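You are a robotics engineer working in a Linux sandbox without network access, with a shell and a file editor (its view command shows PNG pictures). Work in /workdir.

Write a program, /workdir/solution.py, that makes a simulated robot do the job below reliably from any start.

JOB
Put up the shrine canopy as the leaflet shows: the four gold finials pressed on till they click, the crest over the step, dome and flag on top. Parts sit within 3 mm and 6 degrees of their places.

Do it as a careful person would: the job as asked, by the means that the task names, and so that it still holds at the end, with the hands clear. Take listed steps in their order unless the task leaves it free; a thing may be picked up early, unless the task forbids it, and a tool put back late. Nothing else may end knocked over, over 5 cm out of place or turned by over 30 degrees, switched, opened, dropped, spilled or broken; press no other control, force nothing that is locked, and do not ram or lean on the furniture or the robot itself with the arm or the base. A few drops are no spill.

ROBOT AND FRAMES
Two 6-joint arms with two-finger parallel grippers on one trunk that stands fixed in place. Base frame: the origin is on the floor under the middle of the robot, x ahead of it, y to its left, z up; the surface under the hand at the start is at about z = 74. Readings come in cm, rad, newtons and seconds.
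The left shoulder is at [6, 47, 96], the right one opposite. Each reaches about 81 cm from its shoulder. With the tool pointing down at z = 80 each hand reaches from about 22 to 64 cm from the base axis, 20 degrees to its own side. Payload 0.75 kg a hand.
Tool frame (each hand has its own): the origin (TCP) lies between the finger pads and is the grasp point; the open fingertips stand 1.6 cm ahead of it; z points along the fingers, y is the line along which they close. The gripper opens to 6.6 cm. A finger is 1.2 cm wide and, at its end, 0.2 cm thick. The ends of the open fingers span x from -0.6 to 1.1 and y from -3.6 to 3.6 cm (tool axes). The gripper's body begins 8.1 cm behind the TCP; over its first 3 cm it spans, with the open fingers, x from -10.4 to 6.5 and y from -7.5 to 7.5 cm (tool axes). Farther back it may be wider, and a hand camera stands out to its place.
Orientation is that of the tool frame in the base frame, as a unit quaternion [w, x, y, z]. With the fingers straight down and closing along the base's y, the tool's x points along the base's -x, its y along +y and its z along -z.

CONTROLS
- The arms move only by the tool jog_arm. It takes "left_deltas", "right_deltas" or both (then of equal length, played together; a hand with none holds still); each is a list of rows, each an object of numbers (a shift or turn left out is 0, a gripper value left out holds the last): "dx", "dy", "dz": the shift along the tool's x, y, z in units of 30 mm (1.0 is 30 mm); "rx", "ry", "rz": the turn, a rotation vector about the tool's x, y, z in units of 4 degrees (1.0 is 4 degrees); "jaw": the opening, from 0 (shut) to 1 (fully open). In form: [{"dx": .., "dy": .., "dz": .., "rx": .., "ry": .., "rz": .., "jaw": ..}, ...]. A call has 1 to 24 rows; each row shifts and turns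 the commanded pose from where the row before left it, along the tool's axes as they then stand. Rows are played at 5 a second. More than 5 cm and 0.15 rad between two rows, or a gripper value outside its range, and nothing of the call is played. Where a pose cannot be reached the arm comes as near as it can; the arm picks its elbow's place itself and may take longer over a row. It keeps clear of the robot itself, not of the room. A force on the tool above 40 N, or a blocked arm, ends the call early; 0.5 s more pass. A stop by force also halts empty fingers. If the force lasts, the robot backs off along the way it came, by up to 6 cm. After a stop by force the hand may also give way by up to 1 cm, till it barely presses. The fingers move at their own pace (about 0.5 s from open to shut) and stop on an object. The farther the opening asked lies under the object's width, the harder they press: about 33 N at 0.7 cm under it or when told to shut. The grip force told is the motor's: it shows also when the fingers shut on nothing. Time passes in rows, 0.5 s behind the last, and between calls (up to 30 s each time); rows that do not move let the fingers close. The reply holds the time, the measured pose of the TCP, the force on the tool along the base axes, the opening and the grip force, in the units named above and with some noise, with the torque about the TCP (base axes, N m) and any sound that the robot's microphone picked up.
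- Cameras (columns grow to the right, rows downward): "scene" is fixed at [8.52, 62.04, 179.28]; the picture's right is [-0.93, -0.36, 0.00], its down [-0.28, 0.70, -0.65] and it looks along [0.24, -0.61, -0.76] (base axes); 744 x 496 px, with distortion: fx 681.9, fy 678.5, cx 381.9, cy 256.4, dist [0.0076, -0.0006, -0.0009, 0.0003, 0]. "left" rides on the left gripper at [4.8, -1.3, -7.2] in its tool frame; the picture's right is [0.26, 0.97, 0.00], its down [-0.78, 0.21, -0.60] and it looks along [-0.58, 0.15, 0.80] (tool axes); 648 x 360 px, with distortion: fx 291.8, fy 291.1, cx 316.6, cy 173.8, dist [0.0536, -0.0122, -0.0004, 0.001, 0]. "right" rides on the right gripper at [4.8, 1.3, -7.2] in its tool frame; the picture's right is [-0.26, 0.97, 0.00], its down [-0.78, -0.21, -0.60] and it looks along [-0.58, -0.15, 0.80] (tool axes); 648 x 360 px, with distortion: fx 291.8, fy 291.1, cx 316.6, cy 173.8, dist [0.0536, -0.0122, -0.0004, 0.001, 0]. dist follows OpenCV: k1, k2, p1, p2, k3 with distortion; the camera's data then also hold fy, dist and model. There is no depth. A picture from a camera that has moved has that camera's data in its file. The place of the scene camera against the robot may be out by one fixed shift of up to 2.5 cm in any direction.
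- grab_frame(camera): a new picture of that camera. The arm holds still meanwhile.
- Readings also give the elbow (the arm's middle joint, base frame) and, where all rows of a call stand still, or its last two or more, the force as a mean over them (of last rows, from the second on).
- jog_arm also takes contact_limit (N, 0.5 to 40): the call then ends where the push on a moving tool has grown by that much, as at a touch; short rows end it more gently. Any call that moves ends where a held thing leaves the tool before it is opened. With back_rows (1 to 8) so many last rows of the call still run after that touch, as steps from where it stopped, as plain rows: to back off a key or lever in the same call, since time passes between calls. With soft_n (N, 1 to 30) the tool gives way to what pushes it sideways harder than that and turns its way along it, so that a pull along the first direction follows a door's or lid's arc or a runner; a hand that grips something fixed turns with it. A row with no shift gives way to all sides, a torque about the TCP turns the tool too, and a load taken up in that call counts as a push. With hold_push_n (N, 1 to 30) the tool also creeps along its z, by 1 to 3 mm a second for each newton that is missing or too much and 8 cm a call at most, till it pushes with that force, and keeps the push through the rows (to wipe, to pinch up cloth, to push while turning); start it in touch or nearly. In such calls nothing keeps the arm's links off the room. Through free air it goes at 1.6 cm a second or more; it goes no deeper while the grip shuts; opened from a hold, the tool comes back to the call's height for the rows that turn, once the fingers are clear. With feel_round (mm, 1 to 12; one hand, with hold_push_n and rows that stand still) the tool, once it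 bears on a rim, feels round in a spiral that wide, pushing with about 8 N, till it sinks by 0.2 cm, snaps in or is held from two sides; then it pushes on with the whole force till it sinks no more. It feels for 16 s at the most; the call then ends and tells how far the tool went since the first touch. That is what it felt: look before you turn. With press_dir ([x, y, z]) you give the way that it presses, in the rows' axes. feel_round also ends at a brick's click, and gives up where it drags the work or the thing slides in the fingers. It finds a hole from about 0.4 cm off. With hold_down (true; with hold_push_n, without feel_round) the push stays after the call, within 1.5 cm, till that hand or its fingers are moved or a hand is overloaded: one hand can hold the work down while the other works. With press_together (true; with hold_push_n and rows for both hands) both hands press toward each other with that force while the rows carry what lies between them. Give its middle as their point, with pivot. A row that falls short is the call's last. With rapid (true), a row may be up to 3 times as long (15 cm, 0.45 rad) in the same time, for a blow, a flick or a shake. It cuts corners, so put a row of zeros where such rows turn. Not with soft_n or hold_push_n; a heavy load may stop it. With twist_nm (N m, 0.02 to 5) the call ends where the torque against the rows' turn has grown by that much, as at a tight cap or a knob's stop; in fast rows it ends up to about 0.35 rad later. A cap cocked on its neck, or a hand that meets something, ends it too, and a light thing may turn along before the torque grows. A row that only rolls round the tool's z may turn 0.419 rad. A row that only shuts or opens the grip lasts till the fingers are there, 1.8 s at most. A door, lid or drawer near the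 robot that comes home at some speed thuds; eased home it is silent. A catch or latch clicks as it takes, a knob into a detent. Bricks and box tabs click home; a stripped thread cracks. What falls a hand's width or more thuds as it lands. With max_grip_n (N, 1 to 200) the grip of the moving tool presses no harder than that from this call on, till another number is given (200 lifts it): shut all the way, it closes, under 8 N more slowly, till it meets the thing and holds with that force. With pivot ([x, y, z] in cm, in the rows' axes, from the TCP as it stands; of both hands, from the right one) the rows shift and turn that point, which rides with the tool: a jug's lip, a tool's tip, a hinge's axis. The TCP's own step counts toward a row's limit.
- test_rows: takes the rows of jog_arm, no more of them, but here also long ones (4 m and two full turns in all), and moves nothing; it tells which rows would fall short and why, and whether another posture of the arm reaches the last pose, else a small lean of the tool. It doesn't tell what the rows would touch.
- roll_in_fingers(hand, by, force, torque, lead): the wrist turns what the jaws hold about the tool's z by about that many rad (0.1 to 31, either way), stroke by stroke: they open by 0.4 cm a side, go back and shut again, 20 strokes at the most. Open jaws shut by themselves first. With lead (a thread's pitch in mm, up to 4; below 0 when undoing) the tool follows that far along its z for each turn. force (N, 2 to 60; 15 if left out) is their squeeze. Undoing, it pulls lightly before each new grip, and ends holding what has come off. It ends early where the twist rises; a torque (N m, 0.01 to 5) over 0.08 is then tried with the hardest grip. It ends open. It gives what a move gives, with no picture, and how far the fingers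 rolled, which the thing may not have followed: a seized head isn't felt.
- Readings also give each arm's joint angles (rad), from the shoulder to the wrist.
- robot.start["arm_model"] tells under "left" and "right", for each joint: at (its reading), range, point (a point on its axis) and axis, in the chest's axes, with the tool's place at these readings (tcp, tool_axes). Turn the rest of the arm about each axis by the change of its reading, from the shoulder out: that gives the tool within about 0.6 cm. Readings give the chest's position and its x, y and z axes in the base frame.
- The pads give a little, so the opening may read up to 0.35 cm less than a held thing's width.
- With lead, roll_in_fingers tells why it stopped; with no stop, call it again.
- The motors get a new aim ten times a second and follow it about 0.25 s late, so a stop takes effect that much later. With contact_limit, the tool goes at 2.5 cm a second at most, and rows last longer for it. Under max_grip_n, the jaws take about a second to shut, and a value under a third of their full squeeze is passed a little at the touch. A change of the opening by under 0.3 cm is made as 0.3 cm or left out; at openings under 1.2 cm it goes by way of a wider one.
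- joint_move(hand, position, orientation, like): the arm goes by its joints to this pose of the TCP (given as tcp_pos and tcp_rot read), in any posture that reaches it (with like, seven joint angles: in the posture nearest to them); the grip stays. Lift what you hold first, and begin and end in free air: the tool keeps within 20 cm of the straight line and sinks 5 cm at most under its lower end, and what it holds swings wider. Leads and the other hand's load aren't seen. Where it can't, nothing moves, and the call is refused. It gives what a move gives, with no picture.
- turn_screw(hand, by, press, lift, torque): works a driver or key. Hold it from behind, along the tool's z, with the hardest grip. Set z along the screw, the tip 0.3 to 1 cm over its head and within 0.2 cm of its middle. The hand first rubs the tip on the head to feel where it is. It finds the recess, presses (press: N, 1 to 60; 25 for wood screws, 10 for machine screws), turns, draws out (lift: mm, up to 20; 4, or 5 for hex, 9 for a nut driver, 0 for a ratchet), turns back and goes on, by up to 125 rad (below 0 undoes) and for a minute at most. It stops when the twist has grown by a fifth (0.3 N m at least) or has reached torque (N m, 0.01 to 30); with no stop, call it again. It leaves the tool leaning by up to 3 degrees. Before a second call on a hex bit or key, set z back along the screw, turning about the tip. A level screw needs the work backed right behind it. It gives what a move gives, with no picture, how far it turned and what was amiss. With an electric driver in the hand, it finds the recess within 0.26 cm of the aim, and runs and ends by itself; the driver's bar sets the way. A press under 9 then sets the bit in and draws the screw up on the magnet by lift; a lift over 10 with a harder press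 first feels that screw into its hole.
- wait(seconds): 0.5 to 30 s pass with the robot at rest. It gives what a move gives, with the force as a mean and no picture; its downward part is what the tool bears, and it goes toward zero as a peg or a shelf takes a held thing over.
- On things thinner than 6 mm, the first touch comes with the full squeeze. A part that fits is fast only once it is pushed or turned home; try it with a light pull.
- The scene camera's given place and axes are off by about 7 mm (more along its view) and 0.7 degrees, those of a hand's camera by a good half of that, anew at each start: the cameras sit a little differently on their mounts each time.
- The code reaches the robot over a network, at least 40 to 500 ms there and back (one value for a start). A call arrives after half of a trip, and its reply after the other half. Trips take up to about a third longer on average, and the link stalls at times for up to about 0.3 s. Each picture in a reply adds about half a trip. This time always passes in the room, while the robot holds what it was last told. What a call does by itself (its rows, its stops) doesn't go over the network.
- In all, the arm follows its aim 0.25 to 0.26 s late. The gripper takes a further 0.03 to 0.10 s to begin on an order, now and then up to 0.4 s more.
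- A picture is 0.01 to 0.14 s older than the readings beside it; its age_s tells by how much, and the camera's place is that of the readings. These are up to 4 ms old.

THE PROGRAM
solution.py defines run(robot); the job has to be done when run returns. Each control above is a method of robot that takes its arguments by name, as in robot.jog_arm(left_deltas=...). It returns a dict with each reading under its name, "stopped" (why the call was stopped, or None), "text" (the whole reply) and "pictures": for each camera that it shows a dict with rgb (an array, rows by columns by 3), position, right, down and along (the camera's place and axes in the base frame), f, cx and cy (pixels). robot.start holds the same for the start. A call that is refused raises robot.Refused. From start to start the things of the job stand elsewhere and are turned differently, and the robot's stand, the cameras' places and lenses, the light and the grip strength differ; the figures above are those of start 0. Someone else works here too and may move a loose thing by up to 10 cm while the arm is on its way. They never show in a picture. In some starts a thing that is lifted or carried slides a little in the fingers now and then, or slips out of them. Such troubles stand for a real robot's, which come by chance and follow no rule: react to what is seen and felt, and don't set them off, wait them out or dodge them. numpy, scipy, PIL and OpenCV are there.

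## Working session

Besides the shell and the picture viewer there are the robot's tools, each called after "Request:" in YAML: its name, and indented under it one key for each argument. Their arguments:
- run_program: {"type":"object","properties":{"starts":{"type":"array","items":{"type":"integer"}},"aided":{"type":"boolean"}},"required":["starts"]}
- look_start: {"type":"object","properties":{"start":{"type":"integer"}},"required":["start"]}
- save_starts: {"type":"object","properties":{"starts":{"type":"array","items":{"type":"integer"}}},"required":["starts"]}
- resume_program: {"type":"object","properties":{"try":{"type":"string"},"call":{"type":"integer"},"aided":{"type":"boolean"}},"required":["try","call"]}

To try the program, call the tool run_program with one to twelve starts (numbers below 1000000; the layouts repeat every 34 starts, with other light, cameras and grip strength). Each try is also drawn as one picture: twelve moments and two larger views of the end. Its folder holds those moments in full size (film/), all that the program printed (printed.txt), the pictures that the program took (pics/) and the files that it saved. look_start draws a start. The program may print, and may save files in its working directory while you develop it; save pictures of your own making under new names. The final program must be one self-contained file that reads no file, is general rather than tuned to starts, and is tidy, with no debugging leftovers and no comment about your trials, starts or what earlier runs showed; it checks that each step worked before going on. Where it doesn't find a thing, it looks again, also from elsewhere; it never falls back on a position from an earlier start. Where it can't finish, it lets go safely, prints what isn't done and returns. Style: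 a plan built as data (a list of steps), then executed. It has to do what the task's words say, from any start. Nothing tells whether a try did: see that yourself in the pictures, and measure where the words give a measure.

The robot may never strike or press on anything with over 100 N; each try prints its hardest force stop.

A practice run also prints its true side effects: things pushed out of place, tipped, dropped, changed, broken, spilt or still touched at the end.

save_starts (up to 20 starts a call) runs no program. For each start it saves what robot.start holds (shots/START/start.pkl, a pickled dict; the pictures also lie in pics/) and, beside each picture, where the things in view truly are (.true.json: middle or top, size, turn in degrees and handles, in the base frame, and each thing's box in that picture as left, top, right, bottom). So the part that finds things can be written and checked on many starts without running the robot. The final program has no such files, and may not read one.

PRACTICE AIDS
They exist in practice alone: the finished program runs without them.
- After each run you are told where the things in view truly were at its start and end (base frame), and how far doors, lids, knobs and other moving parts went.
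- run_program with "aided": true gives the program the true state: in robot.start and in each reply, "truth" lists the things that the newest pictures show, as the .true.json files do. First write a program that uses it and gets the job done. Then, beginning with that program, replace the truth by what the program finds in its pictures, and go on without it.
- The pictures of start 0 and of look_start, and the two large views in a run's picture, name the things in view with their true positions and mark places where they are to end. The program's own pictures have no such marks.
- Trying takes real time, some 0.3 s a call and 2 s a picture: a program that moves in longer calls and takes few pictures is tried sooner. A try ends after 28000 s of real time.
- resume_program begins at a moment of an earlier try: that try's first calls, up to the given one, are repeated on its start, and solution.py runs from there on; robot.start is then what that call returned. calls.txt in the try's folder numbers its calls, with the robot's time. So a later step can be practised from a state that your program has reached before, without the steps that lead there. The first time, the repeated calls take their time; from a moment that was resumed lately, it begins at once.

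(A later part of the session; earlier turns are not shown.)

```bash
cd /workdir && cat src/65_scout.py src/70_grasps.py src/85_seating.py
```

```text
# ---------------------------------------------------------------- looking round

class Scout(Rig):
    """Brings the cameras to where they are needed, and finds what is lost."""

    def __init__(self, robot):
        super().__init__(robot)
        self.visited, self.surveyed = {hand: [self.posture(hand)] for hand in HANDS}, False

    def viewpoints(self, hand, target, distances, steepness=-1.0, work=()):
        """Postures that show a point from different sides, and how awkward each is.

        They leave room for the other arm to bring its tool to the poses in work.
        """
        mount = self.world.mount(hand)
        turns = np.array([turn(2, way * DEG) @ turn(1, -tilt * DEG) @ DOWN @ turn(2, roll * DEG) for way, tilt, roll
                          in product(range(0, 360, 20), range(0, 106, 15), (-90, -45, 0, 45, 90, 160, 200))])
        tools = np.concatenate([shift(target) @ turns @ shift(-apply(mount, [(0, -0.15 * d, d)])[0]) for d in distances])
        sight = (tools @ mount)[:, :3, 3] - target
        joints, cost = solve(hand, tools)
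        cost += 0.15 * np.abs(joints - self.posture(hand)).sum(1) + np.where(unit(sight)[:, 2] > steepness, 0, np.inf)
        order = np.argsort(cost)[:min(400, np.isfinite(cost).sum())]
        if len(order):
            other = [shape for joints in solve(OTHER[hand], np.reshape(work, (-1, 4, 4)))[0]
                     for shape in arm_shapes(links(OTHER[hand], joints), FULL_GAP)]
            order = order[self.room(hand, other).at(joints[order]) > 2.4]
        cells = np.c_[heading(sight) // 0.7, unit(sight)[:, 2] // 0.3, norm(sight, axis=1) // 7][order]
        best = order[np.sort(np.unique(cells, axis=0, return_index=True)[1])]
        return joints[best], cost[best]

    def go_to_best(self, hand, postures, costs):
        for k in np.argsort(costs)[:3]:
            with suppress(NoWay):
                if norm(postures[k] - self.posture(hand)) > 0.01:
                    self.travel(hand, postures[k])
                return

    def watch(self, hand, thing, other, point=(0, 0, 0), stay=0.0, work=()):
        """Bring a camera to where it tells most about a point of a thing against another frame."""
        world = self.world
        target = apply(world.pose(thing), [(np.array(point) + thing.shape.middle) / 2])[0]
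        postures, costs = self.viewpoints(hand, target, (16, 23, 32, 45), work=work)
        postures, costs = np.vstack([self.posture(hand), postures[:24]]), np.r_[stay, costs[:24] + 1]
        kept = world.snapshot()
        world.loosen(thing, spread(0.2, 0.2, 2, 2))
        weights = (1, 1, 0.5, 3, 3, 0 if thing.name in TURNED else 4)
        doubts = [norm(world.foresee(hand, joints, thing, other, point) * weights) for joints in postures]
        world.restore(kept)
        self.go_to_best(hand, postures, np.log(doubts) + 0.06 * costs)

    def scan(self, hand, target, distance):
        """Look down on a point from a posture unlike the former ones, and seek there what is lost."""
        world = self.world
        self.park(OTHER[hand])
        postures, costs = self.viewpoints(hand, np.r_[target, TABLE], (distance, 1.25 * distance), 0.6)
        novelty = norm(postures[:, None] - self.visited[hand], axis=2).min(1)
        self.go_to_best(hand, postures, 0.5 * costs - np.minimum(novelty, 1.2))
        self.visited[hand].append(self.posture(hand))
        self.look(hand)
        for thing in world.things:
            if thing.parent is None and thing.lost and (thing.name in BOARDS or not world.blind()):
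                locate(world, self.view, thing)

    def nearest_hand(self, point):
        free = [hand for hand in HANDS if not self.held(hand)]
        return min(free, key=lambda hand: norm(SHOULDER[hand][:2] - point[:2]))

    def relocate(self, thing):
        """Take another pose for a thing, or tilt or turn it in its hole, if that suits the last picture clearly better."""
        world = self.world
        before, worth = world.snapshot(), worth_of(*world.tally(self.sights[-1], thing))
        if thing.parent is None and thing.name not in BOARDS:
            world.put(thing, NOWHERE, None, SEATED)
            if locate(world, self.view, thing, max(20, 1.2 * worth + 12)):
                log('   relocated', thing.name, worth, world.pose(thing)[:3, 3], lean_of(thing.pose) * 57)
                return True
            world.restore(before)
        elif isinstance(thing.parent, Thing) and thing.name in PLAY:
            poses, sigma = PLAY[thing.name]
            return try_poses(world, self.view, thing, thing.pose @ poses, sigma, max(15, 1.1 * worth + 8))
        return False

    def confirm(self, thing):
        """Look at a thing from other sides; tell whether it is where the model has it."""
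        hand, votes = self.nearest_hand(self.world.pose(thing)[:, 3]), []
        self.park(OTHER[hand])
        while len(votes) < 4 and votes.count(True) < 2 and votes.count(False) < 2:
            self.watch(hand, thing, hand, stay=np.inf)
            self.look(hand)
            if self.relocate(thing):
                votes = [None] * len(votes)
            votes.append(self.shows(thing))
        log('   confirm', thing.name, votes)
        return votes.count(True) >= max(1, votes.count(False))

    def find(self, thing):
        """Make sure of a thing; if need be search the table for it, first where it was last."""
        world, misses = self.world, 0
        while thing.lost or not self.confirm(thing):
            if not thing.lost:
                near = thing.last_seen
                world.lose(thing)
                thing.last_seen = near if misses else thing.last_seen
            middle = 46 if world.blind() else world.trays_x()
            targets = [np.array([middle + x, y]) for x in (-12, 10) for y in (-20, -45, 5, -65, 30)]
            if thing.last_seen is not None:
                targets = [thing.last_seen] * 3 + sorted(targets, key=lambda target: norm(target - thing.last_seen))
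            if misses >= 2 * len(targets):
                raise Trouble(f"the {thing.name} is nowhere to be seen")
            target, misses = targets[misses % len(targets)], misses + 1
            self.scan(self.nearest_hand(target), target, 30)

    def survey(self):
        """Find all things; the views from many postures also tell the errors of the arms."""
        world = self.world
        if self.surveyed:
            return
        for hand in HANDS:
            self.park(hand)
        for hand, y in (("left", 25), ("left", 0), ("right", -20), ("right", -45)):
            self.scan(hand, (46, y), 42)
        for name in BOARDS:
            if world.named(name).lost:
                self.find(world.named(name))
        self.backdrop = shift(world.trays_x() + 17, 0, TABLE)
        for hand, tray in zip(HANDS[::-1], BOARDS[1::-1]):
            for name in (tray, "plinth") * 3:
                self.scan(hand, world.named(name).pose[:2, 3] - RNG.uniform((0, -5), (12, 5)), 28)
                if self.shows(world.named(name)) is False:
                    self.find(world.named(name))
        for name in ("flag", "dome"):
            self.find(world.named(name))
            self.backdrop[0, 3] = max(self.backdrop[0, 3], world.named(name).pose[0, 3] + 8)
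        self.surveyed = True


# ---------------------------------------------------------------- grasps

ROUND, FACES = range(0, 360, 15), (0, 180)
# Two widths leave little room for the fingers: the wall between a slot and the plinth's edge, and the flag's collar.
WALL, COLLAR = 1.76, 1.3
# Point between the pads, its lead over the TCP, width, sides, leans from the part's axis, cost.
GRASP_FAMILIES = {
    "plinth": [((x, y, PLINTH_TOP - 0.35), 1.35, WALL, sides, range(0, 41, 10), 0)
               for x, y, sides in ((0, 7.12, FACES), (-8.62, 0, (90, 270)), (8.62, 0, (90, 270)))],
    "screen": [((0, 0, 8.3), 0, 0.6, FACES, range(0, 46, 15), 0)]
    + [((sign * x, 0, z), lead, 0.6, (side,), leans, cost) for side, sign in ((0, -1), (180, 1)) for x, z, lead, leans, cost
       in ((3.4, 7.6, 0, range(15, 91, 15), 0.3), (4.9, 7.6, 0.5, range(45, 91, 15), 1.2), (3.8, 4, 0, range(45, 121, 15), 0.6))],
    "railing": [((0, 0, 2.6), 0.3, 0.6, FACES, range(0, 61, 15), 0)]
    + [((x, 0, 3.25), 1.1, 0.6, FACES, (0, 8, 16), 1.0) for x in (-3, -1.5, 0, 1.5, 3)]
    + [((x, 0, 2.6), 0.3, 0.6, (side,), range(0, 106, 15), 0.6) for side, x in ((0, -2.8), (180, 2.8))],
    "crest": [((0, 0, 1.9), 0.4, 0.6, FACES, range(0, 61, 15), 0)]
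    + [((x, 0, 1.2), 0.8, 0.6, (side,), range(30, 121, 15), 1.0) for side, x in ((0, -2.5), (180, 2.5))],
    "pillar": [((0, 0, 11.8), 0, 2.2, ROUND, range(0, 91, 15), 0.6), ((0, 0, 6.9), 0, 1.7, ROUND, range(45, 121, 15), 0),
               ((0, 0, 0.6), 0.3, 2.2, ROUND, range(90, 151, 30), 1.5)],
    "roof": [((0, 0, 2.6), 0.9, 5.2, ROUND, range(0, 46, 15), 0)],
    "finial": [((0, 0, 1.35), 0.7, 2.1, ROUND, range(0, 121, 15), 0)],
    "dome": [((0, 0, 4.75), 1.25, 1.8, ROUND, range(0, 31, 15), 0), ((0, 0, 1.6), 0.4, 5.4, ROUND, range(0, 166, 15), 6.0),
             ((0, 0, -0.65), 1.2, 1.6, ROUND, range(105, 181, 15), 0)],
    "flag": [((0, 0, 0.65), 1.15, COLLAR, ROUND, range(0, 136, 15), 0), ((0, 0, 4.4), 0.5, 0.5, FACES, range(0, 91, 15), 1.0),
             ((0, 0, 0.35), 1.4, COLLAR, ROUND, (45, 55, 65, 75), 0.8), ((0, 0, 0.65), 1.3, COLLAR, ROUND, (80, 90, 100), 0.8),
             ((0, 0, 0.95), 1.4, COLLAR, ROUND, (105, 115, 125, 135), 0.8)],
}
SYMMETRY = {name: turn(2, np.array(ROUND if name in TURNED else FACES if name == "railing" else (0,)) * DEG)
            for name in GRASP_FAMILIES}
# How deep each part goes into its seat.
DEPTH = {"plinth": 0, "screen": 1.4, "railing": 1.4, "pillar": 1.4, "roof": 2.0,
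         "finial": 1.0, "crest": 1.0, "dome": 1.2, "flag": 1.4}
BACK_OFF, LIFT, HAND_OVER = 5.0, 3.0, 5.0


def opening(width):
    return min(FULL_GAP, width + {WALL: 0.5, COLLAR: 0.8}.get(width, 1.5))


@dataclass
class Grasps:
    """Poses of the tool in a part's frame; those of one kind differ by a symmetry of the part."""
    tools: np.ndarray
    widths: np.ndarray
    costs: np.ndarray
    kinds: np.ndarray

    def best_of_kind(self, costs):
        best = np.full(self.kinds.max() + 1, np.inf)
        np.minimum.at(best, self.kinds, costs)
        return best[self.kinds]


@cache
def grasps_of(name):
    found, kinds, part = [], {}, Scene([(SHAPES[name], np.eye(4))], hulls=True)
    for point, lead, width, sides, leans, cost in GRASP_FAMILIES[name]:
        for side, lean, roll in product(sides, leans, FACES):
            if lean == 0 and roll:
                continue
            tool = shift(point) @ turn(2, side * DEG) @ turn(1, -lean * DEG) @ DOWN @ turn(2, roll * DEG) @ shift(0, 0, -lead)
            balls = carried(hand_balls(opening(width)), tool @ shift(0, 0, [0, -1.5, -3]))
            if width == WALL or part.room(balls).min() > 0.1:
                kind = (point[0] * (-1 if side else 1), point[2], lean, roll) if len(SYMMETRY[name]) > 1 else len(found)
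                found.append((tool, width, cost, kinds.setdefault(kind, len(kinds))))
    return Grasps(*map(np.array, zip(*found)))


# The finger tips on a finial's shoulder, either side of its knob.
KNOB = 1.5
ON_SHOULDER = np.array([shift(0, 0, 2.05) @ turn(2, side * DEG) @ turn(1, -lean * DEG) @ DOWN @ turn(2, roll * DEG) @ shift(0, 0, -1.6)
                        for side, lean, roll in product(ROUND, (0, 8, 16, 24, 32), FACES)])


def access(hand, name, pose, tools, widths, obstacles):
    """How awkward it is to take a part from a pose, or to leave it there, with each grasp."""
    at = pose @ tools
    joints, cost = solve(hand, at)
    others = [solve(hand, near, joints) for near in (at @ shift(0, 0, -BACK_OFF), shift(0, 0, DEPTH[name] + LIFT) @ at)]
    for posture, apart in others:
        cost += np.where((apart < 1.1) & (posture[:, 4] * joints[:, 4] > 0.03), 0, np.inf)
    cost += 1.2 * lean_of(at @ DOWN) ** 2
    for width in np.unique(widths):
        mine = np.nonzero((widths == width) & np.isfinite(cost))[0]
        room = Room(hand, obstacles, (width, opening(width)))
        for postures, ample in ((joints, 1.0), (others[0][0], 1.5), (others[1][0], 1.2), ((joints + others[0][0]) / 2, 1.2)):
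            if len(mine):
                lack = np.maximum(0, ample - room.at(postures[mine], 1.5))
                cost[mine] += np.where(lack < 1.12, 1.2 * lack ** 2 + 25 * np.maximum(0, lack - 0.9), np.inf)
                mine = mine[lack < 1.12]
    return cost


def leanings(part):
    """How a part may be leant as it is taken, and what that costs: a plate has play in its slot."""
    leans = (0, 4.5, -4.5) if part.name in ("screen", "railing") and part.parent is not None else (0,)
    return [(shift(0, 0, -0.7) @ turn(0, lean * DEG) @ shift(0, 0, 0.7), abs(lean) / 3) for lean in leans]


def clash(name, tool, width):
    """For each grasp, how much it is in the way of another hand that holds the part."""
    grasps, half = grasps_of(name), opening(width) / 2
    angle = np.arccos(np.clip(grasps.tools[:, :3, 2] @ tool[:3, 2], -1, 1))
    cost = np.where(angle > 50 * DEG, 0.5 * np.maximum(0, 2.2 - angle) ** 2, np.inf)
    hand = [(FINGERS[0], shift(0, half, 0)), (FINGERS[1], shift(0, -half, 0)), (PALM, np.eye(4)),
            (FINGERS[0], shift(0, width / 2, 0)), (FINGERS[1], shift(0, -width / 2, 0))]
    scene = Scene([(shape, tool @ pose) for shape, pose in hand])
    for other in np.unique(grasps.widths):
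        mine = np.nonzero((grasps.widths == other) & np.isfinite(cost))[0]
        if len(mine):
            balls = hand_balls((other, opening(other)))
            free = scene.room(carried(balls + np.outer(np.clip(-0.1 * balls[:, 2], 0, 0.8), (0, 0, 0, 1)), grasps.tools[mine]))
            cost[mine] += np.where(free > 0.6, np.maximum(0, 2.2 - free) ** 2, np.inf)
    return cost


@cache
def clash_of(name, index):
    grasps = grasps_of(name)
    return grasps.best_of_kind(clash(name, grasps.tools[index], grasps.widths[index]))


def with_hand_over(name, values):
    """What it costs to seat a part from each grasp if it may pass to the other hand once more."""
    grasps, better = grasps_of(name), dict(values)
    for hand in HANDS:
        theirs = values[OTHER[hand]]
        firsts = np.unique(grasps.kinds, return_index=True)[1]
        for index in firsts[theirs[firsts] < 2 * HAND_OVER + theirs.min()]:
            better[hand] = np.minimum(better[hand], theirs[index] + HAND_OVER + clash_of(name, index))
    return better


# ---------------------------------------------------------------- seating a part

# Half the length of a plate's tab, and the tilt at which its first corner goes in.
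TABS = {"screen": (5.0, 5 * DEG), "railing": (3.2, 7 * DEG), "crest": (2.0, 9 * DEG)}
# How far a finial stands above its seat until it is pressed home, and the forces for that.
CLICK, PUSHES = 0.18, (13, 17, 21, 25)


class Seating:
    """Brings a held part's tip into its hole, under both cameras, and lowers it."""

    def __init__(self, rig, hand, part, base, seat):
        self.rig, self.world, self.hand, self.part, self.base, self.seat = rig, rig.world, hand, part, base, seat
        self.depth = DEPTH[part.name]
        toward_hand = 1 if inv(part.pose)[0, 3] > 0 else -1
        for side in (toward_hand, -toward_hand):
            half, self.tilt = side * np.array(TABS.get(part.name, (0, 0)))
            self.tip, self.mouth, self.outward = np.array([half, 0, -self.depth]), seat @ shift(half, 0, 0), np.sign(half)
            self.feet = [(x, y, -self.depth) for x, y in (CORNERS if part.name == "roof" else ((half, 0), (-half, 0)))]
            joints, _ = solve(hand, self.seated())
            self.above, apart = solve(hand, self.tool_for((0, 0, LIFT), self.tilt), joints)
            if apart < 1.5:
                return
        raise NoWay(f"the place of the {part.name} is out of reach")

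    def tool_for(self, place, tilt):
        """The tool's pose with the tip at a place against the mouth of the hole."""
        tip = self.world.pose(self.base) @ self.mouth @ shift(place) @ turn(1, tilt)
        return tip @ shift(-self.tip) @ inv(self.part.pose)

    def seated(self):
        return self.tool_for((0, 0, -self.depth), 0)

    def now(self, points):
        return apply(inv(self.world.pose(self.base) @ self.mouth) @ self.world.pose(self.part), points)

    def tip_now(self):
        return self.now([self.tip])[0]

    def still_to_go(self):
        return self.now(self.feet)[:, 2].max() + self.depth

    def glide(self, place, tilt, step=1.0, push=0):
        self.rig.glide(self.hand, self.tool_for(place, tilt), step, apply(self.part.pose, [self.tip])[0], push)

    def slide(self, place):
        """Take the tip to a place without turning the hand."""
        step = (self.world.pose(self.base) @ self.seat)[:3, :3] @ (place - self.tip_now())
        self.rig.glide(self.hand, shift(step) @ self.world.tool(self.hand), 0.6)

    def measure(self, touched=True):
        if touched:
            self.world.loosen(self.part, SLIPPED)
            self.world.loosen(self.base.root, BUMPED)
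        self.rig.look(self.hand, OTHER[self.hand])
        log('   tip', self.tip_now(), 'rot', np.degrees(to_twist(inv(self.world.pose(self.base) @ self.seat) @ self.world.pose(self.part))[3:]), self.rig.reply[self.hand + '_contact_force'], seen(self.rig, self.part), seen(self.rig, self.base), true_finial(self.rig, self.part))
        self.rig.insist(self.base, self.part)
        return self.tip_now()

    def watch(self, stay):
        work = [self.seated(), self.seated() @ shift(0, 0, -BACK_OFF)]
        self.rig.watch(OTHER[self.hand], self.part, self.base, self.tip, stay, work)
        self.measure(False)

    def approach(self):
        rig, hand = self.rig, self.hand
        rig.park(OTHER[hand])
        rig.travel(hand, self.above)
        self.world.loosen(self.part, SLIPPED)
        rig.look(hand)
        self.watch(0.0)
        if np.isinf(rig.seating_turn(hand, self.part, Place(self.base, self.seat, np.eye(4)[None]))[1]):
            raise Trouble(f"the {self.part.name} has shifted in the fingers")

    def enter(self):
        """Lower the tip over the hole, steering as it goes; tell whether it went in."""
        over, across = np.array([-0.35 * self.outward, 0, 0]), (0.3 if self.outward else 1, 1, 0)
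        self.glide(over + (0, 0, 1.2), self.tilt)
        self.measure(False)
        for height in (0.7, 0.35, 0.3):
            miss = self.tip_now() - over
            if norm(miss * across) > 0.07 or miss[2] > 0.6:
                self.slide(over + (0, 0, height))
        for depth in (0.5, 0.6, 0.75):
            self.slide(over - (0, 0, depth))
            tip = self.measure()
            if tip[2] < -0.3 or norm((tip - over) * across) > 0.2 or self.rig.push_on(self.hand) > 10:
                break
        return tip[2] < -0.3

    def level(self):
        """Slide a tab's corner to the end of its slot, then lower the other corner; tell whether it is still in."""
        for _ in range(3):
            tip = self.tip_now()
            if tip[0] * self.outward > -0.05:
                break
            self.rig.nudge(self.hand, (self.world.pose(self.base) @ self.seat)[:3, 0] * (0.1 * self.outward - tip[0]))
            self.measure()
        self.glide((0.12 * self.outward, 0, np.clip(self.tip_now()[2], -0.6, -0.4)), 0, 0.25)
        return self.measure()[2] < -0.15

    def lower(self):
        """Lower the part step by step, with a light push where it stalls; tell whether it came down."""
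        stalls, rest = 0, CLICK if self.part.name == "finial" else 0
        while self.still_to_go() > rest + 0.12 and stalls < 3 and (not stalls or self.rig.push_on(self.hand) < 13):
            before = self.still_to_go()
            self.glide((0, 0, max(rest - 0.12, before - 0.9) - self.depth), 0, 0.4, 3 * stalls)
            self.measure()
            stalls += self.still_to_go() > before - 0.12
        return self.still_to_go() < 0.55

    def run(self):
        self.approach()
        for attempt in range(8):
            if self.enter() and (not self.outward or self.level()) and self.lower():
                return
            self.slide(self.tip_now() * (1, 1, 0) + (0, 0, 1.8))
            if attempt % 2:
                self.watch(np.inf)
        raise Trouble(f"the {self.part.name} does not go in")
```

```bash
cd /workdir && cat src/80_handling.py
```

```text
# ---------------------------------------------------------------- handling the parts

GRIPPED = np.array([0.15, 0.08, 0.15, 1.2 * DEG, 2.5 * DEG, 1.2 * DEG])
SLIPPED = np.array([0.1, 0.015, 0.1, 0.3 * DEG, 1.5 * DEG, 0.3 * DEG])
BUMPED = spread(0.06, 0.002, 0.01, 0.3)
EMPTY = 0.15
# A finial is too small for two hands; it passes from one to the other by way of these spots on the roof.
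RELAY = shift([-6.2, 6.2], 0, ROOF_TOP)


@dataclass
class Place:
    """A seat on a base, and the turns of a part under which it fits there."""
    base: Thing
    seat: np.ndarray
    turns: np.ndarray


class Handler(Scout):
    """Takes parts, passes them from hand to hand, and draws boards over the table."""

    def __init__(self, robot):
        super().__init__(robot)
        self.width, self.setbacks = dict.fromkeys(HANDS, 0.0), Counter()
        self.failed = {hand: [] for hand in HANDS}

    def taking_costs(self, hand, part, pose, more=()):
        """What each grasp costs with a part at a pose; those like one that just failed cost more."""
        grasps = grasps_of(part.name)
        costs = access(hand, part.name, pose, grasps.tools, grasps.widths, self.obstacles([part]) + list(more))
        for tool in self.failed[hand]:
            costs += 4 * np.exp(-norm((pose @ grasps.tools - tool) * (1, 1, 1, 0.1), axis=(1, 2)) ** 2)
        return costs

    def placing_costs(self, hand, part, poses):
        """What it costs, for each grasp, to leave a part in the best of some poses."""
        grasps = grasps_of(part.name)
        costs = [self.taking_costs(hand, part, pose) + strain(hand, pose @ grasps.tools) for pose in poses]
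        return grasps.costs + grasps.best_of_kind(np.min(costs, 0))

    def routes(self, part, place):
        """For each hand and grasp, what it costs to get from there to a place, with two hand-overs at most."""
        base = self.world.pose(place.base)
        turns = place.turns if len(place.turns) > len(SYMMETRY[part.name]) else place.turns[:1]
        direct = {hand: self.placing_costs(hand, part, base @ place.seat @ turns) + self.setbacks[hand] for hand in HANDS}
        if part.name == "finial":
            return {hand: np.minimum(direct[hand], self.placing_costs(hand, part, base @ RELAY) + HAND_OVER - 1) for hand in HANDS}
        return with_hand_over(part.name, with_hand_over(part.name, direct))

    def choose(self, parts, routes):
        """The least cost of taking one of some parts on a route, and the hand, part, leaning and grasp for it."""
        takes = []
        for part, hand in product(parts, HANDS):
            for lean, extra in leanings(part):
                costs = extra + self.taking_costs(hand, part, self.world.pose(part) @ lean) + routes[hand]
                takes.append((costs.min(), hand, part, lean, costs.argmin()))
        return min(takes, key=lambda take: take[0])

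    def route_cost(self, part, pose, routes, way):
        """The least cost of taking a part from a pose once the shrine stands at the end of the plinth's way."""
        shrine = [(SHRINE, end) for end in way[-1:]]
        return min((self.taking_costs(hand, part, pose, shrine) + routes[hand]).min() for hand in HANDS)

    def reach_for(self, hand, part, grasp, width):
        """Bring the open fingers round a part, guided by their own camera."""
        world, planned = self.world, self.world.pose(part) @ grasp
        joints, cost = solve(hand, planned)
        joints, apart = solve(hand, planned @ shift(0, 0, -BACK_OFF), joints)
        if np.isinf(cost + apart):
            raise NoWay(f"the {part.name} is out of reach")
        self.jaws(hand, opening(width))
        self.travel(hand, joints)
        for stages in ((BACK_OFF, 2.0), (0,)):
            self.look(hand)
            if norm((world.pose(part) @ grasp - planned)[:3, 3]) > 1.5:
                raise Trouble(f"the {part.name} has moved")
            if stages[0]:
                self.insist(part)
            for back in stages:
                if not self.close_in(hand, world.pose(part) @ grasp, back):
                    raise Astray(part)

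    def close_in(self, hand, goal, back):
        """Take the tool to a pose, or so far back from it; tell whether nothing held it off."""
        goal = goal @ shift(0, 0, -back)
        for move in range(3):
            miss = (inv(self.world.tool(hand)) @ goal)[:3, 3]
            off = norm(miss * (1, 1, 0 if back else 1))
            log('      close', back, move, miss, self.reply[hand + '_contact_force'])
            if move and abs(miss[2]) > 1.2:
                return False
            if off < (0.3 if back == BACK_OFF else 0.13) and abs(miss[2]) < 0.8:
                break
            if move:
                self.nudge(hand, goal[:3, 3] - self.world.tool(hand)[:3, 3])
            else:
                self.glide(hand, goal)
        return True

    def grip(self, hand, part, grasp, width):
        """Shut the fingers; they centre the part and turn it to lie flat between them."""
        world = self.world
        self.jaws(hand, 0)
        self.width[hand] = world.gap[hand]
        if not max(0.05, width - 0.55) < world.gap[hand] < width + 0.35:
            self.jaws(hand, opening(width))
            raise Astray(part)
        off = to_twist(inv(world.tool(hand)) @ world.pose(part) @ grasp)
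        return from_twist(off * (1, 0, 1, 0, 1, 0)) @ inv(grasp)

    def pick(self, hand, part, lean, index):
        world, grasps = self.world, grasps_of(part.name)
        grasp, width, base = grasps.tools[index], grasps.widths[index], part.parent
        self.park(OTHER[hand])
        self.failed[hand].append(world.pose(part) @ grasp)
        self.reach_for(hand, part, lean @ grasp, width)
        world.put(part, self.grip(hand, part, lean @ grasp, width) @ lean, hand, GRIPPED)
        self.lift(hand)
        self.failed = {hand: [] for hand in HANDS}
        if base is not None:
            world.loosen(base.root, 2 * BUMPED)
        self.look(hand)

    def pull_nearer(self, part):
        """Pinch a loose part askew, where no proper grasp reaches it, and pull it towards the shoulder."""
        world, grasps, takes = self.world, grasps_of(part.name), []
        tools = part.pose @ grasps.tools
        tips, widths = shift(apply(tools, [(0, 0, 1.2)])[:, 0]), grasps.widths + 0.7
        for hand, swivel in product(HANDS, (-45, -30, -15, 15, 30, 45)):
            askew = tips @ turn(2, swivel * DEG) @ inv(tips) @ tools
            costs = abs(swivel) / 10 + access(hand, part.name, np.eye(4), askew, widths, self.obstacles([]))
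            takes.append((costs.min(), hand, askew[costs.argmin()], widths[costs.argmin()]))
        cost, hand, tool, width = min(takes, key=lambda take: take[0])
        log('   pull', hand, cost, tool[:3, 3], tool[:3, 2], width)
        if np.isinf(cost):
            raise NoWay(f"no hand can reach the {part.name}")
        self.park(OTHER[hand])
        self.reach_for(hand, part, inv(part.pose) @ tool, width)
        self.jaws(hand, 0)
        step = shift(*5 * unit((SHOULDER[hand] - tool[:3, 3])[:2]), 0)
        self.glide(hand, shift(0, 0, 0.4) @ step @ world.tool(hand))
        self.jaws(hand, opening(width))
        world.put(part, step @ part.pose, None, spread(1.0, 0.2, 5, 20))
        self.back_off(hand)
        self.find(part)

    def let_go(self, hand):
        self.jaws(hand, opening(self.width[hand] + 0.1))

    def lift(self, hand):
        self.glide(hand, shift(0, 0, DEPTH[self.held(hand).name] + LIFT) @ self.world.tool(hand), step=0.6)

    def back_off(self, hand):
        self.glide(hand, self.world.tool(hand) @ shift(0, 0, -BACK_OFF))

    def get_clear(self, hand):
        """Take a hand out of a tight spot: straight up with a part, backwards without."""
        part, gap = self.held(hand), self.world.gap[hand]
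        if not part and gap > EMPTY and self.reply[f"{hand}_finger_force"] > 4:
            self.jaws(hand, opening(gap))
        if self.room(hand).at(self.posture(hand)) < 1.0:
            with suppress(Trouble):
                if part:
                    self.lift(hand)
                else:
                    self.back_off(hand)

    def free_spots(self, part, way):
        """Poses in which a part can rest on the table, off the plinth's way, or a finial on the roof."""
        world = self.world
        rests = np.concatenate([turn(2, RNG.uniform(0, 7, 1500)) @ poses[0] for poses, _ in resting_poses(part.name)])
        left, right = (world.named(name).pose[1, 3] for name in BOARDS[:2])
        spots = RNG.uniform((-17, right - 25, 0), (12, left + 25, 0), (len(rests), 3)) + (world.trays_x(), 0, TABLE)
        taken = Scene(self.obstacles(world.family(part)) + [(SHRINE, pose) for pose in way], hulls=True)
        poses = shift(spots) @ rests
        poses = poses[taken.room(carried(shape_balls(part.shape), poses)) > 2.5]
        if part.name == "finial" and not len(way):
            poses = np.concatenate([world.pose(world.named("roof")) @ spot @ SYMMETRY[part.name] for spot in RELAY] + [poses])
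        return poses

    def set_down(self, hand, routes, way):
        """Lay a held part on a free spot from which, given routes, it can be taken on one."""
        world, part = self.world, self.held(hand)
        poses = shift(0, 0, 0.15) @ self.free_spots(part, way)
        tools = poses @ inv(part.pose)
        costs = access(hand, part.name, np.eye(4), tools, np.full(len(tools), self.width[hand] + 0.1),
                       self.obstacles(world.family(part)))
        log('   spots', len(poses), np.isfinite(costs).sum(), np.sort(costs)[:40:8])
        spots = np.nonzero(costs < costs.min(initial=np.inf) + 4)[0][:40]
        costs = [costs[k] + (self.route_cost(part, poses[k], routes, way) if routes else 0) for k in spots]
        log('   spot costs', np.sort(costs)[::4])
        if not np.isfinite(costs).any():
            raise NoWay(f"there is no spot to lay the {part.name} on")
        tool = tools[spots[np.argmin(costs)]]
        self.park(OTHER[hand])
        self.travel(hand, solve(hand, shift(0, 0, 3) @ tool, solve(hand, tool)[0])[0])
        self.look(hand)
        self.glide(hand, tool)
        self.let_go(hand)
        world.put(part, world.pose(part), None, spread(0.7, 0.3, 8, 8))
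        self.back_off(hand)
        self.find(part)

    def meeting(self, giver, part, grasp):
        """A posture of the giving arm in which the other can come for the part in a grasp."""
        taker, count, front = OTHER[giver], 4000, self.world.trays_x() - 12
        poses = shift(RNG.uniform((front, -20, 88), (front + 16, 20, 112), (count, 3)))
        poses[:, :3, :3] = Rotation.random(count, RNG).as_matrix()
        beside = norm((poses - self.world.named("plinth").pose)[:, :2, 3], axis=1)
        cost, postures = 0.06 * (poses[:, 2, 3] - 88) + 0.15 * np.maximum(0, 16 - beside), {}
        for hand, tool in ((giver, inv(part.pose)), (taker, grasp)):
            joints, awkward = solve(hand, poses @ tool)
            back, apart = solve(hand, poses @ tool @ shift(0, 0, -BACK_OFF), joints)
            cost += awkward + np.where((apart < 0.8) & (back[:, 4] * joints[:, 4] > 0.05), 0, np.inf)
            postures[hand] = np.stack([joints, back], 1)
        cost += 0.1 * np.abs(postures[giver][:, 0] - self.posture(giver)).sum(1)
        rooms = {giver: Room(giver, self.obstacles([part]), self.width[giver], [(part.shape, part.pose)]),
                 taker: Room(taker, self.obstacles([part]), FULL_GAP)}
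        for k in np.argsort(cost)[:min(60, np.isfinite(cost).sum())]:
            arm = Room(taker, [(ARM, links(giver, postures[giver][k, 0])[3])], FULL_GAP)
            if all(rooms[h].at(postures[h][k], 4).min() > 3 for h in HANDS) and arm.at(postures[taker][k]).min() > 2:
                return postures[giver][k, 0]
        return None

    def hand_over(self, giver, part, routes, limit):
        """Pass a part to the other hand if a route from there costs less than a limit; tell whether it did."""
        world, grasps, taker = self.world, grasps_of(part.name), OTHER[giver]
        costs = HAND_OVER + routes[taker] + clash(part.name, inv(part.pose), self.width[giver] + 0.1)
        for index in np.argsort(costs)[:min(12, (costs < limit).sum())]:
            grasp, width = grasps.tools[index], grasps.widths[index]
            posture = self.meeting(giver, part, grasp)
            if posture is not None:
                break
        else:
            return False
        self.park(taker)
        self.travel(giver, posture)
        world.loosen(part, SLIPPED)
        self.look(giver)
        self.watch(taker, part, taker, grasp[:3, 3])
        self.look(taker)
        self.reach_for(taker, part, grasp, width)
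        world.put(part, self.grip(taker, part, grasp, width), taker, GRIPPED)
        self.let_go(giver)
        self.back_off(giver)
        self.look(giver, taker)
        return True

    def handle_for(self, board, goal, handles):
        """The handle, hand and grasp to draw a board with, and how far towards a pose they take it."""
        world = self.world
        for share in (1, 0.6, 0.3):
            end, takes = between(board.pose, goal, share), []
            for handle, hand in product(handles, HANDS):
                grasps, there = grasps_of(handle.name), end @ inv(board.pose) @ world.pose(handle)
                costs = self.taking_costs(hand, handle, world.pose(handle)) + access(
                    hand, handle.name, there, grasps.tools, grasps.widths, self.obstacles(world.family(board)))
                takes.append((costs.min(), handle, hand, costs.argmin(), end))
            cost, *best = min(takes, key=lambda take: take[0])
            if cost < 9:
                return best
        raise NoWay(f"the {board.name} cannot be drawn")

    def draw(self, board, goal, handles):
        """Draw a board over the table towards a pose, holding it by itself or by a part on it."""
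        world = self.world
        handle, hand, index, end = self.handle_for(board, goal, handles)
        grasp, width = grasps_of(handle.name).tools[index], grasps_of(handle.name).widths[index]
        self.park(OTHER[hand])
        tools = np.array([between(board.pose, end, share) for share in (0, 0.5, 1)]) @ inv(board.pose) @ world.pose(handle) @ grasp
        self.watch(OTHER[hand], board, None, work=[tools, tools @ shift(0, 0, -BACK_OFF - 3)])
        self.reach_for(hand, handle, grasp, width)
        self.grip(hand, handle, grasp, width)
        hold, height = inv(board.pose) @ world.tool(hand), world.tool(hand)[2, 3]
        try:
            for _ in range(int(apart_by(board.pose, end) / 2.5) + 2):
                left = apart_by(board.pose, end)
                if left < 0.8:
                    break
                pose = between(board.pose, end, min(1 + 0.4 / left, 3.5 / left))
                tool = pose @ hold
                tool[2, 3] = height + 0.1
                self.glide(hand, tool, step=0.6)
                board.pose = pose
                world.loosen(board, spread(0.4, 0.05, 0.5, 3))
                self.look(hand, OTHER[hand])
                log('   drawn', to_twist(inv(pose) @ board.pose) * (1, 1, 1, 57, 57, 57), to_twist(inv(board.pose @ hold) @ world.tool(hand)) * (1, 1, 1, 57, 57, 57), world.gap[hand], seen(self, board))
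                self.insist(board)
                if world.gap[hand] < self.width[hand] - 0.5:
                    raise Trouble(f"the {board.name} slipped from the fingers")
            self.relax(hand)
            self.jaws(hand, opening(width))
        finally:
            level = shift(*board.pose[:2, 3], TABLE) @ turn(2, heading(board.pose[:, 0]))
            world.put(board, level, None, spread(0.3, 0.03, 0.1, 1.5))
        self.back_off(hand)
        self.look(hand, OTHER[hand])
```

```bash
cd /workdir && cat src/90_job.py src/95_plan.py; cat dev/spy.py
```

```text
# ---------------------------------------------------------------- the job

class Builder(Handler):
    """The steps of the job. A step that is done already does nothing, so the plan can be begun anew."""

    drawn, tray_home = False, None

    def recover(self, trouble):
        """Get the hands clear, and bring the model back in line with the table."""
        world = self.world
        for hand in HANDS:
            if self.held(hand) and world.gap[hand] < EMPTY:
                world.lose(self.held(hand))
        for hand in sorted(HANDS, key=lambda hand: bool(self.held(hand))):
            self.get_clear(hand)
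        doubted = self.vouched = trouble.thing if isinstance(trouble, Astray) else None
        if doubted and doubted.parent in HANDS:
            if not self.confirm(doubted):
                self.lay_aside(doubted.parent)
        elif doubted and not doubted.lost:
            for thing in dict.fromkeys((doubted.root, doubted)):
                self.find(thing)
        for thing in world.things:
            if self.surveyed and thing.lost and thing.parent is None:
                self.find(thing)

    def lay_aside(self, hand, routes=None):
        """Set a part down where neither the plinth nor the shrine will be."""
        if self.world.named("roof").seat is not None:
            self.set_down(hand, routes, [])
        else:
            self.set_down(hand, routes, [self.world.named("plinth").pose] if self.drawn else self.plinth_way())

    def free_hands(self):
        for hand in filter(self.held, HANDS):
            self.lay_aside(hand)

    def seating_turn(self, hand, part, place):
        """The turn of the held part under which this hand can seat it best, and the cost."""
        costs = access(hand, part.name, self.world.pose(place.base) @ place.seat, place.turns @ inv(part.pose),
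                       np.full(len(place.turns), self.width[hand] + 0.1), self.obstacles([part]))
        return place.turns[costs.argmin()], costs.min()

    def take(self, parts, routes):
        """Pick up one of some like parts for a route or, if none allows that, in any way."""
        for _ in range(5):
            self.free_hands()
            cost, hand, part, *grasp = self.choose(parts, routes)
            if np.isinf(cost) or len(self.failed[hand]) > 1:
                cost, hand, part, *grasp = self.choose(parts, dict.fromkeys(HANDS, grasps_of(part.name).costs))
            if np.isfinite(cost):
                log(part.name, hand, grasp[1], 'cost %.1f' % cost, np.degrees(lean_of(grasps_of(part.name).tools[grasp[1]] @ DOWN)).round(), grasps_of(part.name).tools[grasp[1]][:3, 3])
                with suppress(NoWay):
                    return self.pick(hand, part, *grasp)
            elif part.parent is None:
                self.pull_nearer(part)
        raise NoWay(f"no hand can take the {part.name}")

    def fetch(self, parts, place):
        """Get one of some like parts into a hand that can seat it; returns it and its turn."""
        routes = self.routes(parts[0], place)
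        for _ in range(8):
            part = next((part for part in parts if part.parent in HANDS), None)
            if part is None:
                strays = [part for part in parts if part.parent is place.base] or [part for part in parts if not part.parent]
                self.take(strays or parts, routes)
                continue
            hand = part.parent
            spin, cost = self.seating_turn(hand, part, place)
            cost += self.setbacks[hand]
            if cost < 12 or not self.hand_over(hand, part, routes, cost):
                if np.isfinite(cost):
                    return part, spin
                self.setbacks[hand] += 3
                routes = self.routes(part, place)
                self.lay_aside(hand, routes)
        raise NoWay(f"found no grasp in which the {parts[0].name} can be seated")

    def offset(self, part, place):
        """The twist from a place to a part, under the turn that fits best."""
        off = inv(self.world.pose(place.base) @ place.seat @ place.turns) @ self.world.pose(part)
        return to_twist(off[off[:, 0, 0].argmax()]) * (1, 1, 1, 1, 1, part.name not in TURNED)

    def sits(self, part, place):
        off = self.offset(part, place)
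        if part.name == "finial":
            return norm(off[:3] - (0, 0, CLICK)) < 0.45 and norm(off[3:]) < 10 * DEG
        return norm(off[:3]) < 0.28 and norm(off[3:]) < (4 if part.name == "flag" else 5) * DEG

    def bring(self, parts, place):
        """Seat one of some like parts at a place, and see that it sits there."""
        world = self.world
        part, spin = self.fetch(parts, place)
        hand, seat = part.parent, place.seat if part.name in TURNED else place.seat @ spin
        seating, snaps = Seating(self, hand, part, place.base, place.seat @ spin), self.snaps
        self.setbacks[hand] += 2
        seating.run()
        self.setbacks.clear()
        if part.name == "finial" and self.snaps == snaps:
            self.press(hand, seating.seated(), PUSHES)
        else:
            self.relax(hand)
        loose = spread(0.08, 0.06 + abs(seating.still_to_go()) / 2 + CLICK * (part.name == "finial"), 2, 4 if part.name == "flag" else 1)
        part.fast = self.snaps > snaps and part.name == "finial"
        world.put(part, seat, place.base, SEATED if part.fast else loose)
        self.let_go(hand)
        self.back_off(hand)
        self.look(hand, OTHER[hand])
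        log('   seated', self.offset(part, place) * (1, 1, 1, 57, 57, 57), seen(self, part), true_finial(self, part))
        if not part.fast and (part.name == "flag" or not self.shows(part) or not self.sits(part, place)):
            self.find(part)
        if not self.sits(part, place):
            raise Trouble(f"the {part.name} does not sit in its place")
        self.vouched = None

    def fit(self, name, base, seat):
        """Fill a seat of the shrine, unless a part sits in it already."""
        world, place = self.world, Place(self.world.named(base), seat, SYMMETRY[name])
        parts = [thing for thing in world.things if thing.name == name]
        while not any(part.seat is seat for part in parts):
            part = next((part for part in parts if part.parent not in HANDS and self.sits(part, place)), None)
            if part is None:
                self.bring([part for part in parts if part.seat is None and not part.fast], place)
                continue
            if part.parent is not place.base:
                world.put(part, inv(world.pose(place.base)) @ world.pose(part), place.base, SEATED)
            part.seat = seat

    def press_shoulder(self, part):
        """Press on a finial's shoulder with the finger tips."""
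        tools, takes = self.world.pose(part) @ ON_SHOULDER, []
        for hand in HANDS:
            costs = access(hand, part.name, np.eye(4), tools, np.full(len(tools), KNOB), self.obstacles([part]))
            costs += 15 * lean_of(tools @ DOWN) ** 2 + strain(hand, tools) + self.setbacks[hand]
            takes.append((costs.min(), hand, ON_SHOULDER[costs.argmin()]))
        cost, hand, tool = min(takes, key=lambda take: take[0])
        log('   shoulder', hand, cost, lean_of(tool @ DOWN) * 57)
        if np.isinf(cost):
            raise NoWay("no hand can press on the finial")
        self.setbacks[hand] += 2
        self.park(OTHER[hand])
        self.reach_for(hand, part, shift(0, 0, 0.3) @ tool, KNOB)
        self.jaws(hand, KNOB)
        part.fast = self.press(hand, self.world.pose(part) @ tool, PUSHES)
        self.jaws(hand, opening(KNOB))
        self.back_off(hand)

    def press_home(self, seat):
        """Press a finial that gave no snap again, until it gives one or is seen to be down."""
        part = next(thing for thing in self.world.things if thing.seat is seat)
        place = Place(part.parent, seat, SYMMETRY[part.name])
        for allowed in (0.06, 0.1, 0.14, 0.18):
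            if not part.fast:
                self.press_shoulder(part)
                self.world.put(part, seat, place.base, SEATED if part.fast else spread(0.05, CLICK, 2, 1))
            if not part.fast:
                self.find(part)
                if not self.sits(part, place):
                    raise Trouble("the finial has come off")
                part.fast = self.offset(part, place)[2] < allowed
        if not part.fast:
            raise Trouble("the finial does not snap home")
        part.seat = seat
        self.setbacks.clear()

    def plinth_way(self):
        """Poses of the plinth from where it is to where both arms reach it well, clear of the trays."""
        world, plinth = self.world, self.world.named("plinth")
        trays = Scene(world.placed(world.named(name) for name in BOARDS[:2]))
        goals = shift(max(33.0, world.trays_x() - 11), np.arange(-45, 20), TABLE) @ turn(2, -90 * DEG)
        ways = np.array([[between(plinth.pose, goal, share) for share in np.linspace(0, 1, 8)] for goal in goals])
        room = trays.room(carried(shape_balls(plinth.shape), ways))
        tight = np.maximum(0, np.minimum(0.5, room[:, 0]) - room.min(1)) + np.maximum(0, 1.5 - room[:, -1])
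        return ways[(np.abs(goals[:, 1, 3]) + 20 * tight).argmin()]

    def clear_way(self, name, height):
        """Move the dome or the flag if it is in the plinth's way or, after that, would end up behind the shrine."""
        world, thing = self.world, self.world.named(name)
        if any(other.seat is not None for other in world.things):
            return
        way = self.plinth_way()
        routes = self.routes(thing, Place(None, way[-1] @ shift(0, 0, height), SYMMETRY[name]))
        if thing.parent not in HANDS:
            swept = Scene([(SHAPES["plinth"], pose) for pose in way])
            if (self.route_cost(thing, world.pose(thing), routes, way) < 14 if self.drawn
                    else thing.parent or swept.room(carried(shape_balls(thing.shape), thing.pose)) > 2.5):
                return
        hole = Place(world.named("roof tray"), shift(*DOME_HOLE, TRAY_TOP), SYMMETRY[name])
        if name == "dome" and thing.parent is None and self.choose([thing], self.routes(thing, hole))[0] < 14:
            self.bring([thing], hole)
            return
        if thing.parent not in HANDS:
            self.take([thing], dict.fromkeys(HANDS, grasps_of(name).costs))
        self.lay_aside(thing.parent, routes)

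    def draw_plinth(self):
        plinth = self.world.named("plinth")
        goal = self.plinth_way()[-1]
        for _ in range(5):
            if apart_by(plinth.pose, goal) < (4.5 if self.drawn else 1.8):
                self.drawn = True
                return
            self.free_hands()
            self.draw(plinth, goal, [t for t in self.world.family(plinth) if t.name in ("plinth", "railing", "screen")])
        raise Trouble("the plinth does not come nearer")

    def draw_tray(self, goal):
        tray = self.world.named("parts tray")
        self.free_hands()
        self.draw(tray, goal, [thing for thing in self.world.family(tray) if thing.name == "railing"])

    def reach_screen(self, base, seat):
        """Draw the parts tray towards the left arm until that can take the screen."""
        world, tray, screen = self.world, self.world.named("parts tray"), self.world.named("screen")
        while screen.parent is tray and self.choose([screen], self.routes(screen, Place(world.named(base), seat, SYMMETRY["screen"])))[0] > 12:
            self.tray_home = tray.pose if self.tray_home is None else self.tray_home
            if apart_by(tray.pose, self.tray_home) > 11:
                return
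            self.draw_tray(shift(*3.4 * unit(SHOULDER["left"][:2] - world.pose(screen)[:2, 3]), 0) @ tray.pose)

    def return_tray(self):
        tray = self.world.named("parts tray")
        for _ in range(4):
            if self.tray_home is None or norm((tray.pose - self.tray_home)[:2, 3]) < 3.8:
                self.tray_home = None
                return
            self.draw_tray(between(self.tray_home, tray.pose, 2.5 / apart_by(tray.pose, self.tray_home)))
        raise Trouble("the tray does not go back")

    def inspect(self):
        """Look the shrine over from both sides, and take the hands clear of it."""
        world = self.world
        for hand in HANDS:
            self.park(OTHER[hand])
            self.watch(hand, world.named("flag"), hand, stay=np.inf)
            self.look(hand)
            self.insist(*map(world.named, ("roof", "crest", "dome", "flag")))
        for part in map(world.named, ("crest", "flag")):
            log('   final', part.name, to_twist(inv(part.seat) @ part.pose) * (1, 1, 1, 57, 57, 57))
            if not self.sits(part, Place(part.parent, part.seat, SYMMETRY[part.name])):
                part.seat = None
                raise Trouble(f"the {part.name} has shifted")
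        for hand in HANDS:
            self.park(hand)

    def give_up(self):
        for hand in HANDS:
            with suppress(Trouble):
                self.get_clear(hand)
                if self.held(hand):
                    self.lay_aside(hand)
                self.park(hand)


def on_plinth(x, y, yaw=0):
    return "plinth", shift(x, y, PLINTH_TOP) @ turn(2, yaw * DEG)


def finial_steps(corner, x, y):
    seat = shift(x, y, ROOF_TOP)
    return [(f"{corner} finial", Builder.fit, ("finial", "roof", seat)),
            (f"press the {corner} finial home", Builder.press_home, (seat,))]


ROOF_SEAT = PLINTH_TOP + PILLAR_TOP
CLEAR_WAY = [
    ("get the flag out of the way", Builder.clear_way, ("flag", ROOF_SEAT + HUB_TOP + DOME_TOP)),
    ("get the dome out of the way", Builder.clear_way, ("dome", ROOF_SEAT + HUB_TOP)),
]
PLAN = [
    ("find the parts", Builder.survey, ()),
    *CLEAR_WAY,
    ("draw the plinth within reach", Builder.draw_plinth, ()),
    *CLEAR_WAY,
    ("bring the screen within reach", Builder.reach_screen, on_plinth(0, 5.9)),
    ("back screen", Builder.fit, ("screen", *on_plinth(0, 5.9))),
    ("put the tray back", Builder.return_tray, ()),
    ("right railing", Builder.fit, ("railing", *on_plinth(7.4, 0, 90))),
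    ("left railing", Builder.fit, ("railing", *on_plinth(-7.4, 0, 90))),
    ("back right pillar", Builder.fit, ("pillar", *on_plinth(7.4, 5.9))),
    ("back left pillar", Builder.fit, ("pillar", *on_plinth(-7.4, 5.9))),
    ("front right pillar", Builder.fit, ("pillar", *on_plinth(7.4, -5.9))),
    ("front left pillar", Builder.fit, ("pillar", *on_plinth(-7.4, -5.9))),
    ("roof", Builder.fit, ("roof", "plinth", shift(0, 0, ROOF_SEAT))),
    *finial_steps("back right", 7.4, 5.9),
    *finial_steps("front right", 7.4, -5.9),
    *finial_steps("back left", -7.4, 5.9),
    *finial_steps("front left", -7.4, -5.9),
    ("crest", Builder.fit, ("crest", "roof", shift(0, -6.8, ROOF_TOP))),
    ("dome", Builder.fit, ("dome", "roof", shift(0, 0, HUB_TOP))),
    ("flag", Builder.fit, ("flag", "dome", shift(0, 0, DOME_TOP))),
    ("look the shrine over", Builder.inspect, ()),
]
ATTEMPTS = 6


def run(robot):
    builder, failures, trouble, at = Builder(robot), Counter(), None, 0
    while failures[at] < ATTEMPTS:
        try:
            if trouble:
                builder.recover(trouble)
            for at, (_, action, arguments) in enumerate(PLAN):
                log_step(builder, at)
                action(builder, *arguments)
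            print("The shrine canopy is up.")
            return
        except Trouble as new:
            print(f"{PLAN[at][0]}: {new}")
            log_trouble(builder)
            failures[at] += 1
            trouble = new
    builder.give_up()
    print("Not done:", ", ".join(title for title, _, _ in PLAN[at:]))


# ---- development harness (never part of the final program)
import pickle, time, os, traceback, sys
np.set_printoptions(precision=2, suppress=True, linewidth=200)
LOGF=[None]; SPY=[None]; STEPS=set()
def log(*a):
    if LOGF[0]: print('%4d'%(len(SPY[0].log)-1),*a,file=LOGF[0],flush=True)
class Spy:
    def __init__(s, robot):
        s.r = robot; s.start = robot.start; s.Refused = robot.Refused; s.log = [('start', {}, robot.start)]; s.last = robot.start; s.snaps=[]; s.truth=robot.start.get('truth')
    def __getattr__(s, name):
        def call(**k):
            try: rep = getattr(s.r, name)(**k)
            except s.Refused as e:
                s.log.append((name, k, {'refused': str(e)})); log('REFUSED', name, e); raise
            slim = dict(rep); slim['pictures'] = {c: {a: b for a, b in p.items() if a != 'rgb'} for c, p in rep.get('pictures', {}).items()}
            s.log.append((name, k, slim)); s.truth=rep.get('truth')
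            if 'clock' in rep:
                s.last = rep
                if tail(rep): log('TEXT', name, tail(rep)[:260])
            return rep
        return call
def tail(rep): return ' | '.join(l for l in rep['text'].split('\n') if not l.startswith(('left_', 'right_', 'chest', 'clock')) and 'joints allow' not in l and not l.startswith('stops so far') and ' mean' not in l[:40])
def seen(R,t): return ' '.join('%d/%d'%tuple(R.world.tally(s,t)) for s in R.sights)
def true_finial(R,part):
    p=R.world.pose(part)[:3,3]; T=SPY[0] and SPY[0].truth
    return [(t['centre'],t['tilt']) for t in T or [] if part.name in t['name'] and norm(np.array(t['centre'][:2])-p[:2])<3]
def true_near(goal):
    T=SPY[0] and SPY[0].truth
    return [(t['centre'],t['tilt']) for t in T or [] if 'finial' in t['name'] and norm(np.array(t['centre'][:2])-goal[:2,3])<4]
def log_step(R,at):
    if at not in STEPS and SPY[0]:
        STEPS.add(at); W=R.world
        log('==',PLAN[at][0],'t',SPY[0].last.get('clock'),'cpu %.0f'%time.process_time())
        if at==1: log([(n,W.named(n).pose[:3,3],round(np.degrees(heading(W.named(n).pose[:,0])))) for n in KIT])
        if LOGF[0]: dump(R,'state_%d.pkl'%at)
def log_trouble(R):
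    tb=traceback.extract_tb(sys.exc_info()[2]); log('!! TROUBLE',sys.exc_info()[1],'|',' '.join(f.name for f in tb[1:]))
    if LOGF[0]: dump(R,'trouble_%d.pkl'%(len(SPY[0].log)-1))
def dump(R,path):
    W=R.world; ix=lambda p:W.things.index(p) if isinstance(p,Thing) else p
    pickle.dump(dict(joints=W.joints,gap=W.gap,errors=W.errors,measured_at=W.measured_at,cov=W.cov.astype(np.float32),things=[(t.pose,ix(t.parent),t.seat) for t in W.things],
        rig={k:v for k,v in R.__dict__.items() if k in('aim','backdrop','visited','width','drawn','surveyed','tray_home','setbacks')}),open(path,'wb'))
def undump(R,path):
    d=pickle.load(open(path,'rb')); W=R.world
    for k in('joints','gap','errors','measured_at'): setattr(W,k,d[k])
    W.cov=d['cov'].astype(float)
    seats=[a[2] for _,_,a in PLAN if len(a)==3]
    for t,(p,par,seat) in zip(W.things,d['things']): t.pose,t.parent,t.seat=p,W.things[par] if isinstance(par,int) else par,None if seat is None else min(seats,key=lambda s:norm(s-seat))
    R.__dict__.update(d['rig'])
_update=World.update
def _recorded(W,view):
    out=_update(W,view); r=SPY[0]
    if r: r.snaps.append(dict(call=len(r.log)-1,hand=view.hand,joints=dict(W.joints),gap=dict(W.gap),errors={h:e.copy() for h,e in W.errors.items()},measured_at=dict(W.measured_at),things=[(t.name,W.pose(t),out.get(t,(0,0))) for t in W.things]))
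    return out
World.update=_recorded
_run=run
def run(robot):
    r=SPY[0]=Spy(robot); LOGF[0]=open('log.txt','w')
    try: _run(r)
    except Exception: traceback.print_exc(); log(traceback.format_exc())
    finally:
        log('END t',r.last.get('clock'),'cpu %.0f'%time.process_time()); pickle.dump(r.log,open('log.pkl','wb')); pickle.dump(r.snaps,open('snaps.pkl','wb'))
```

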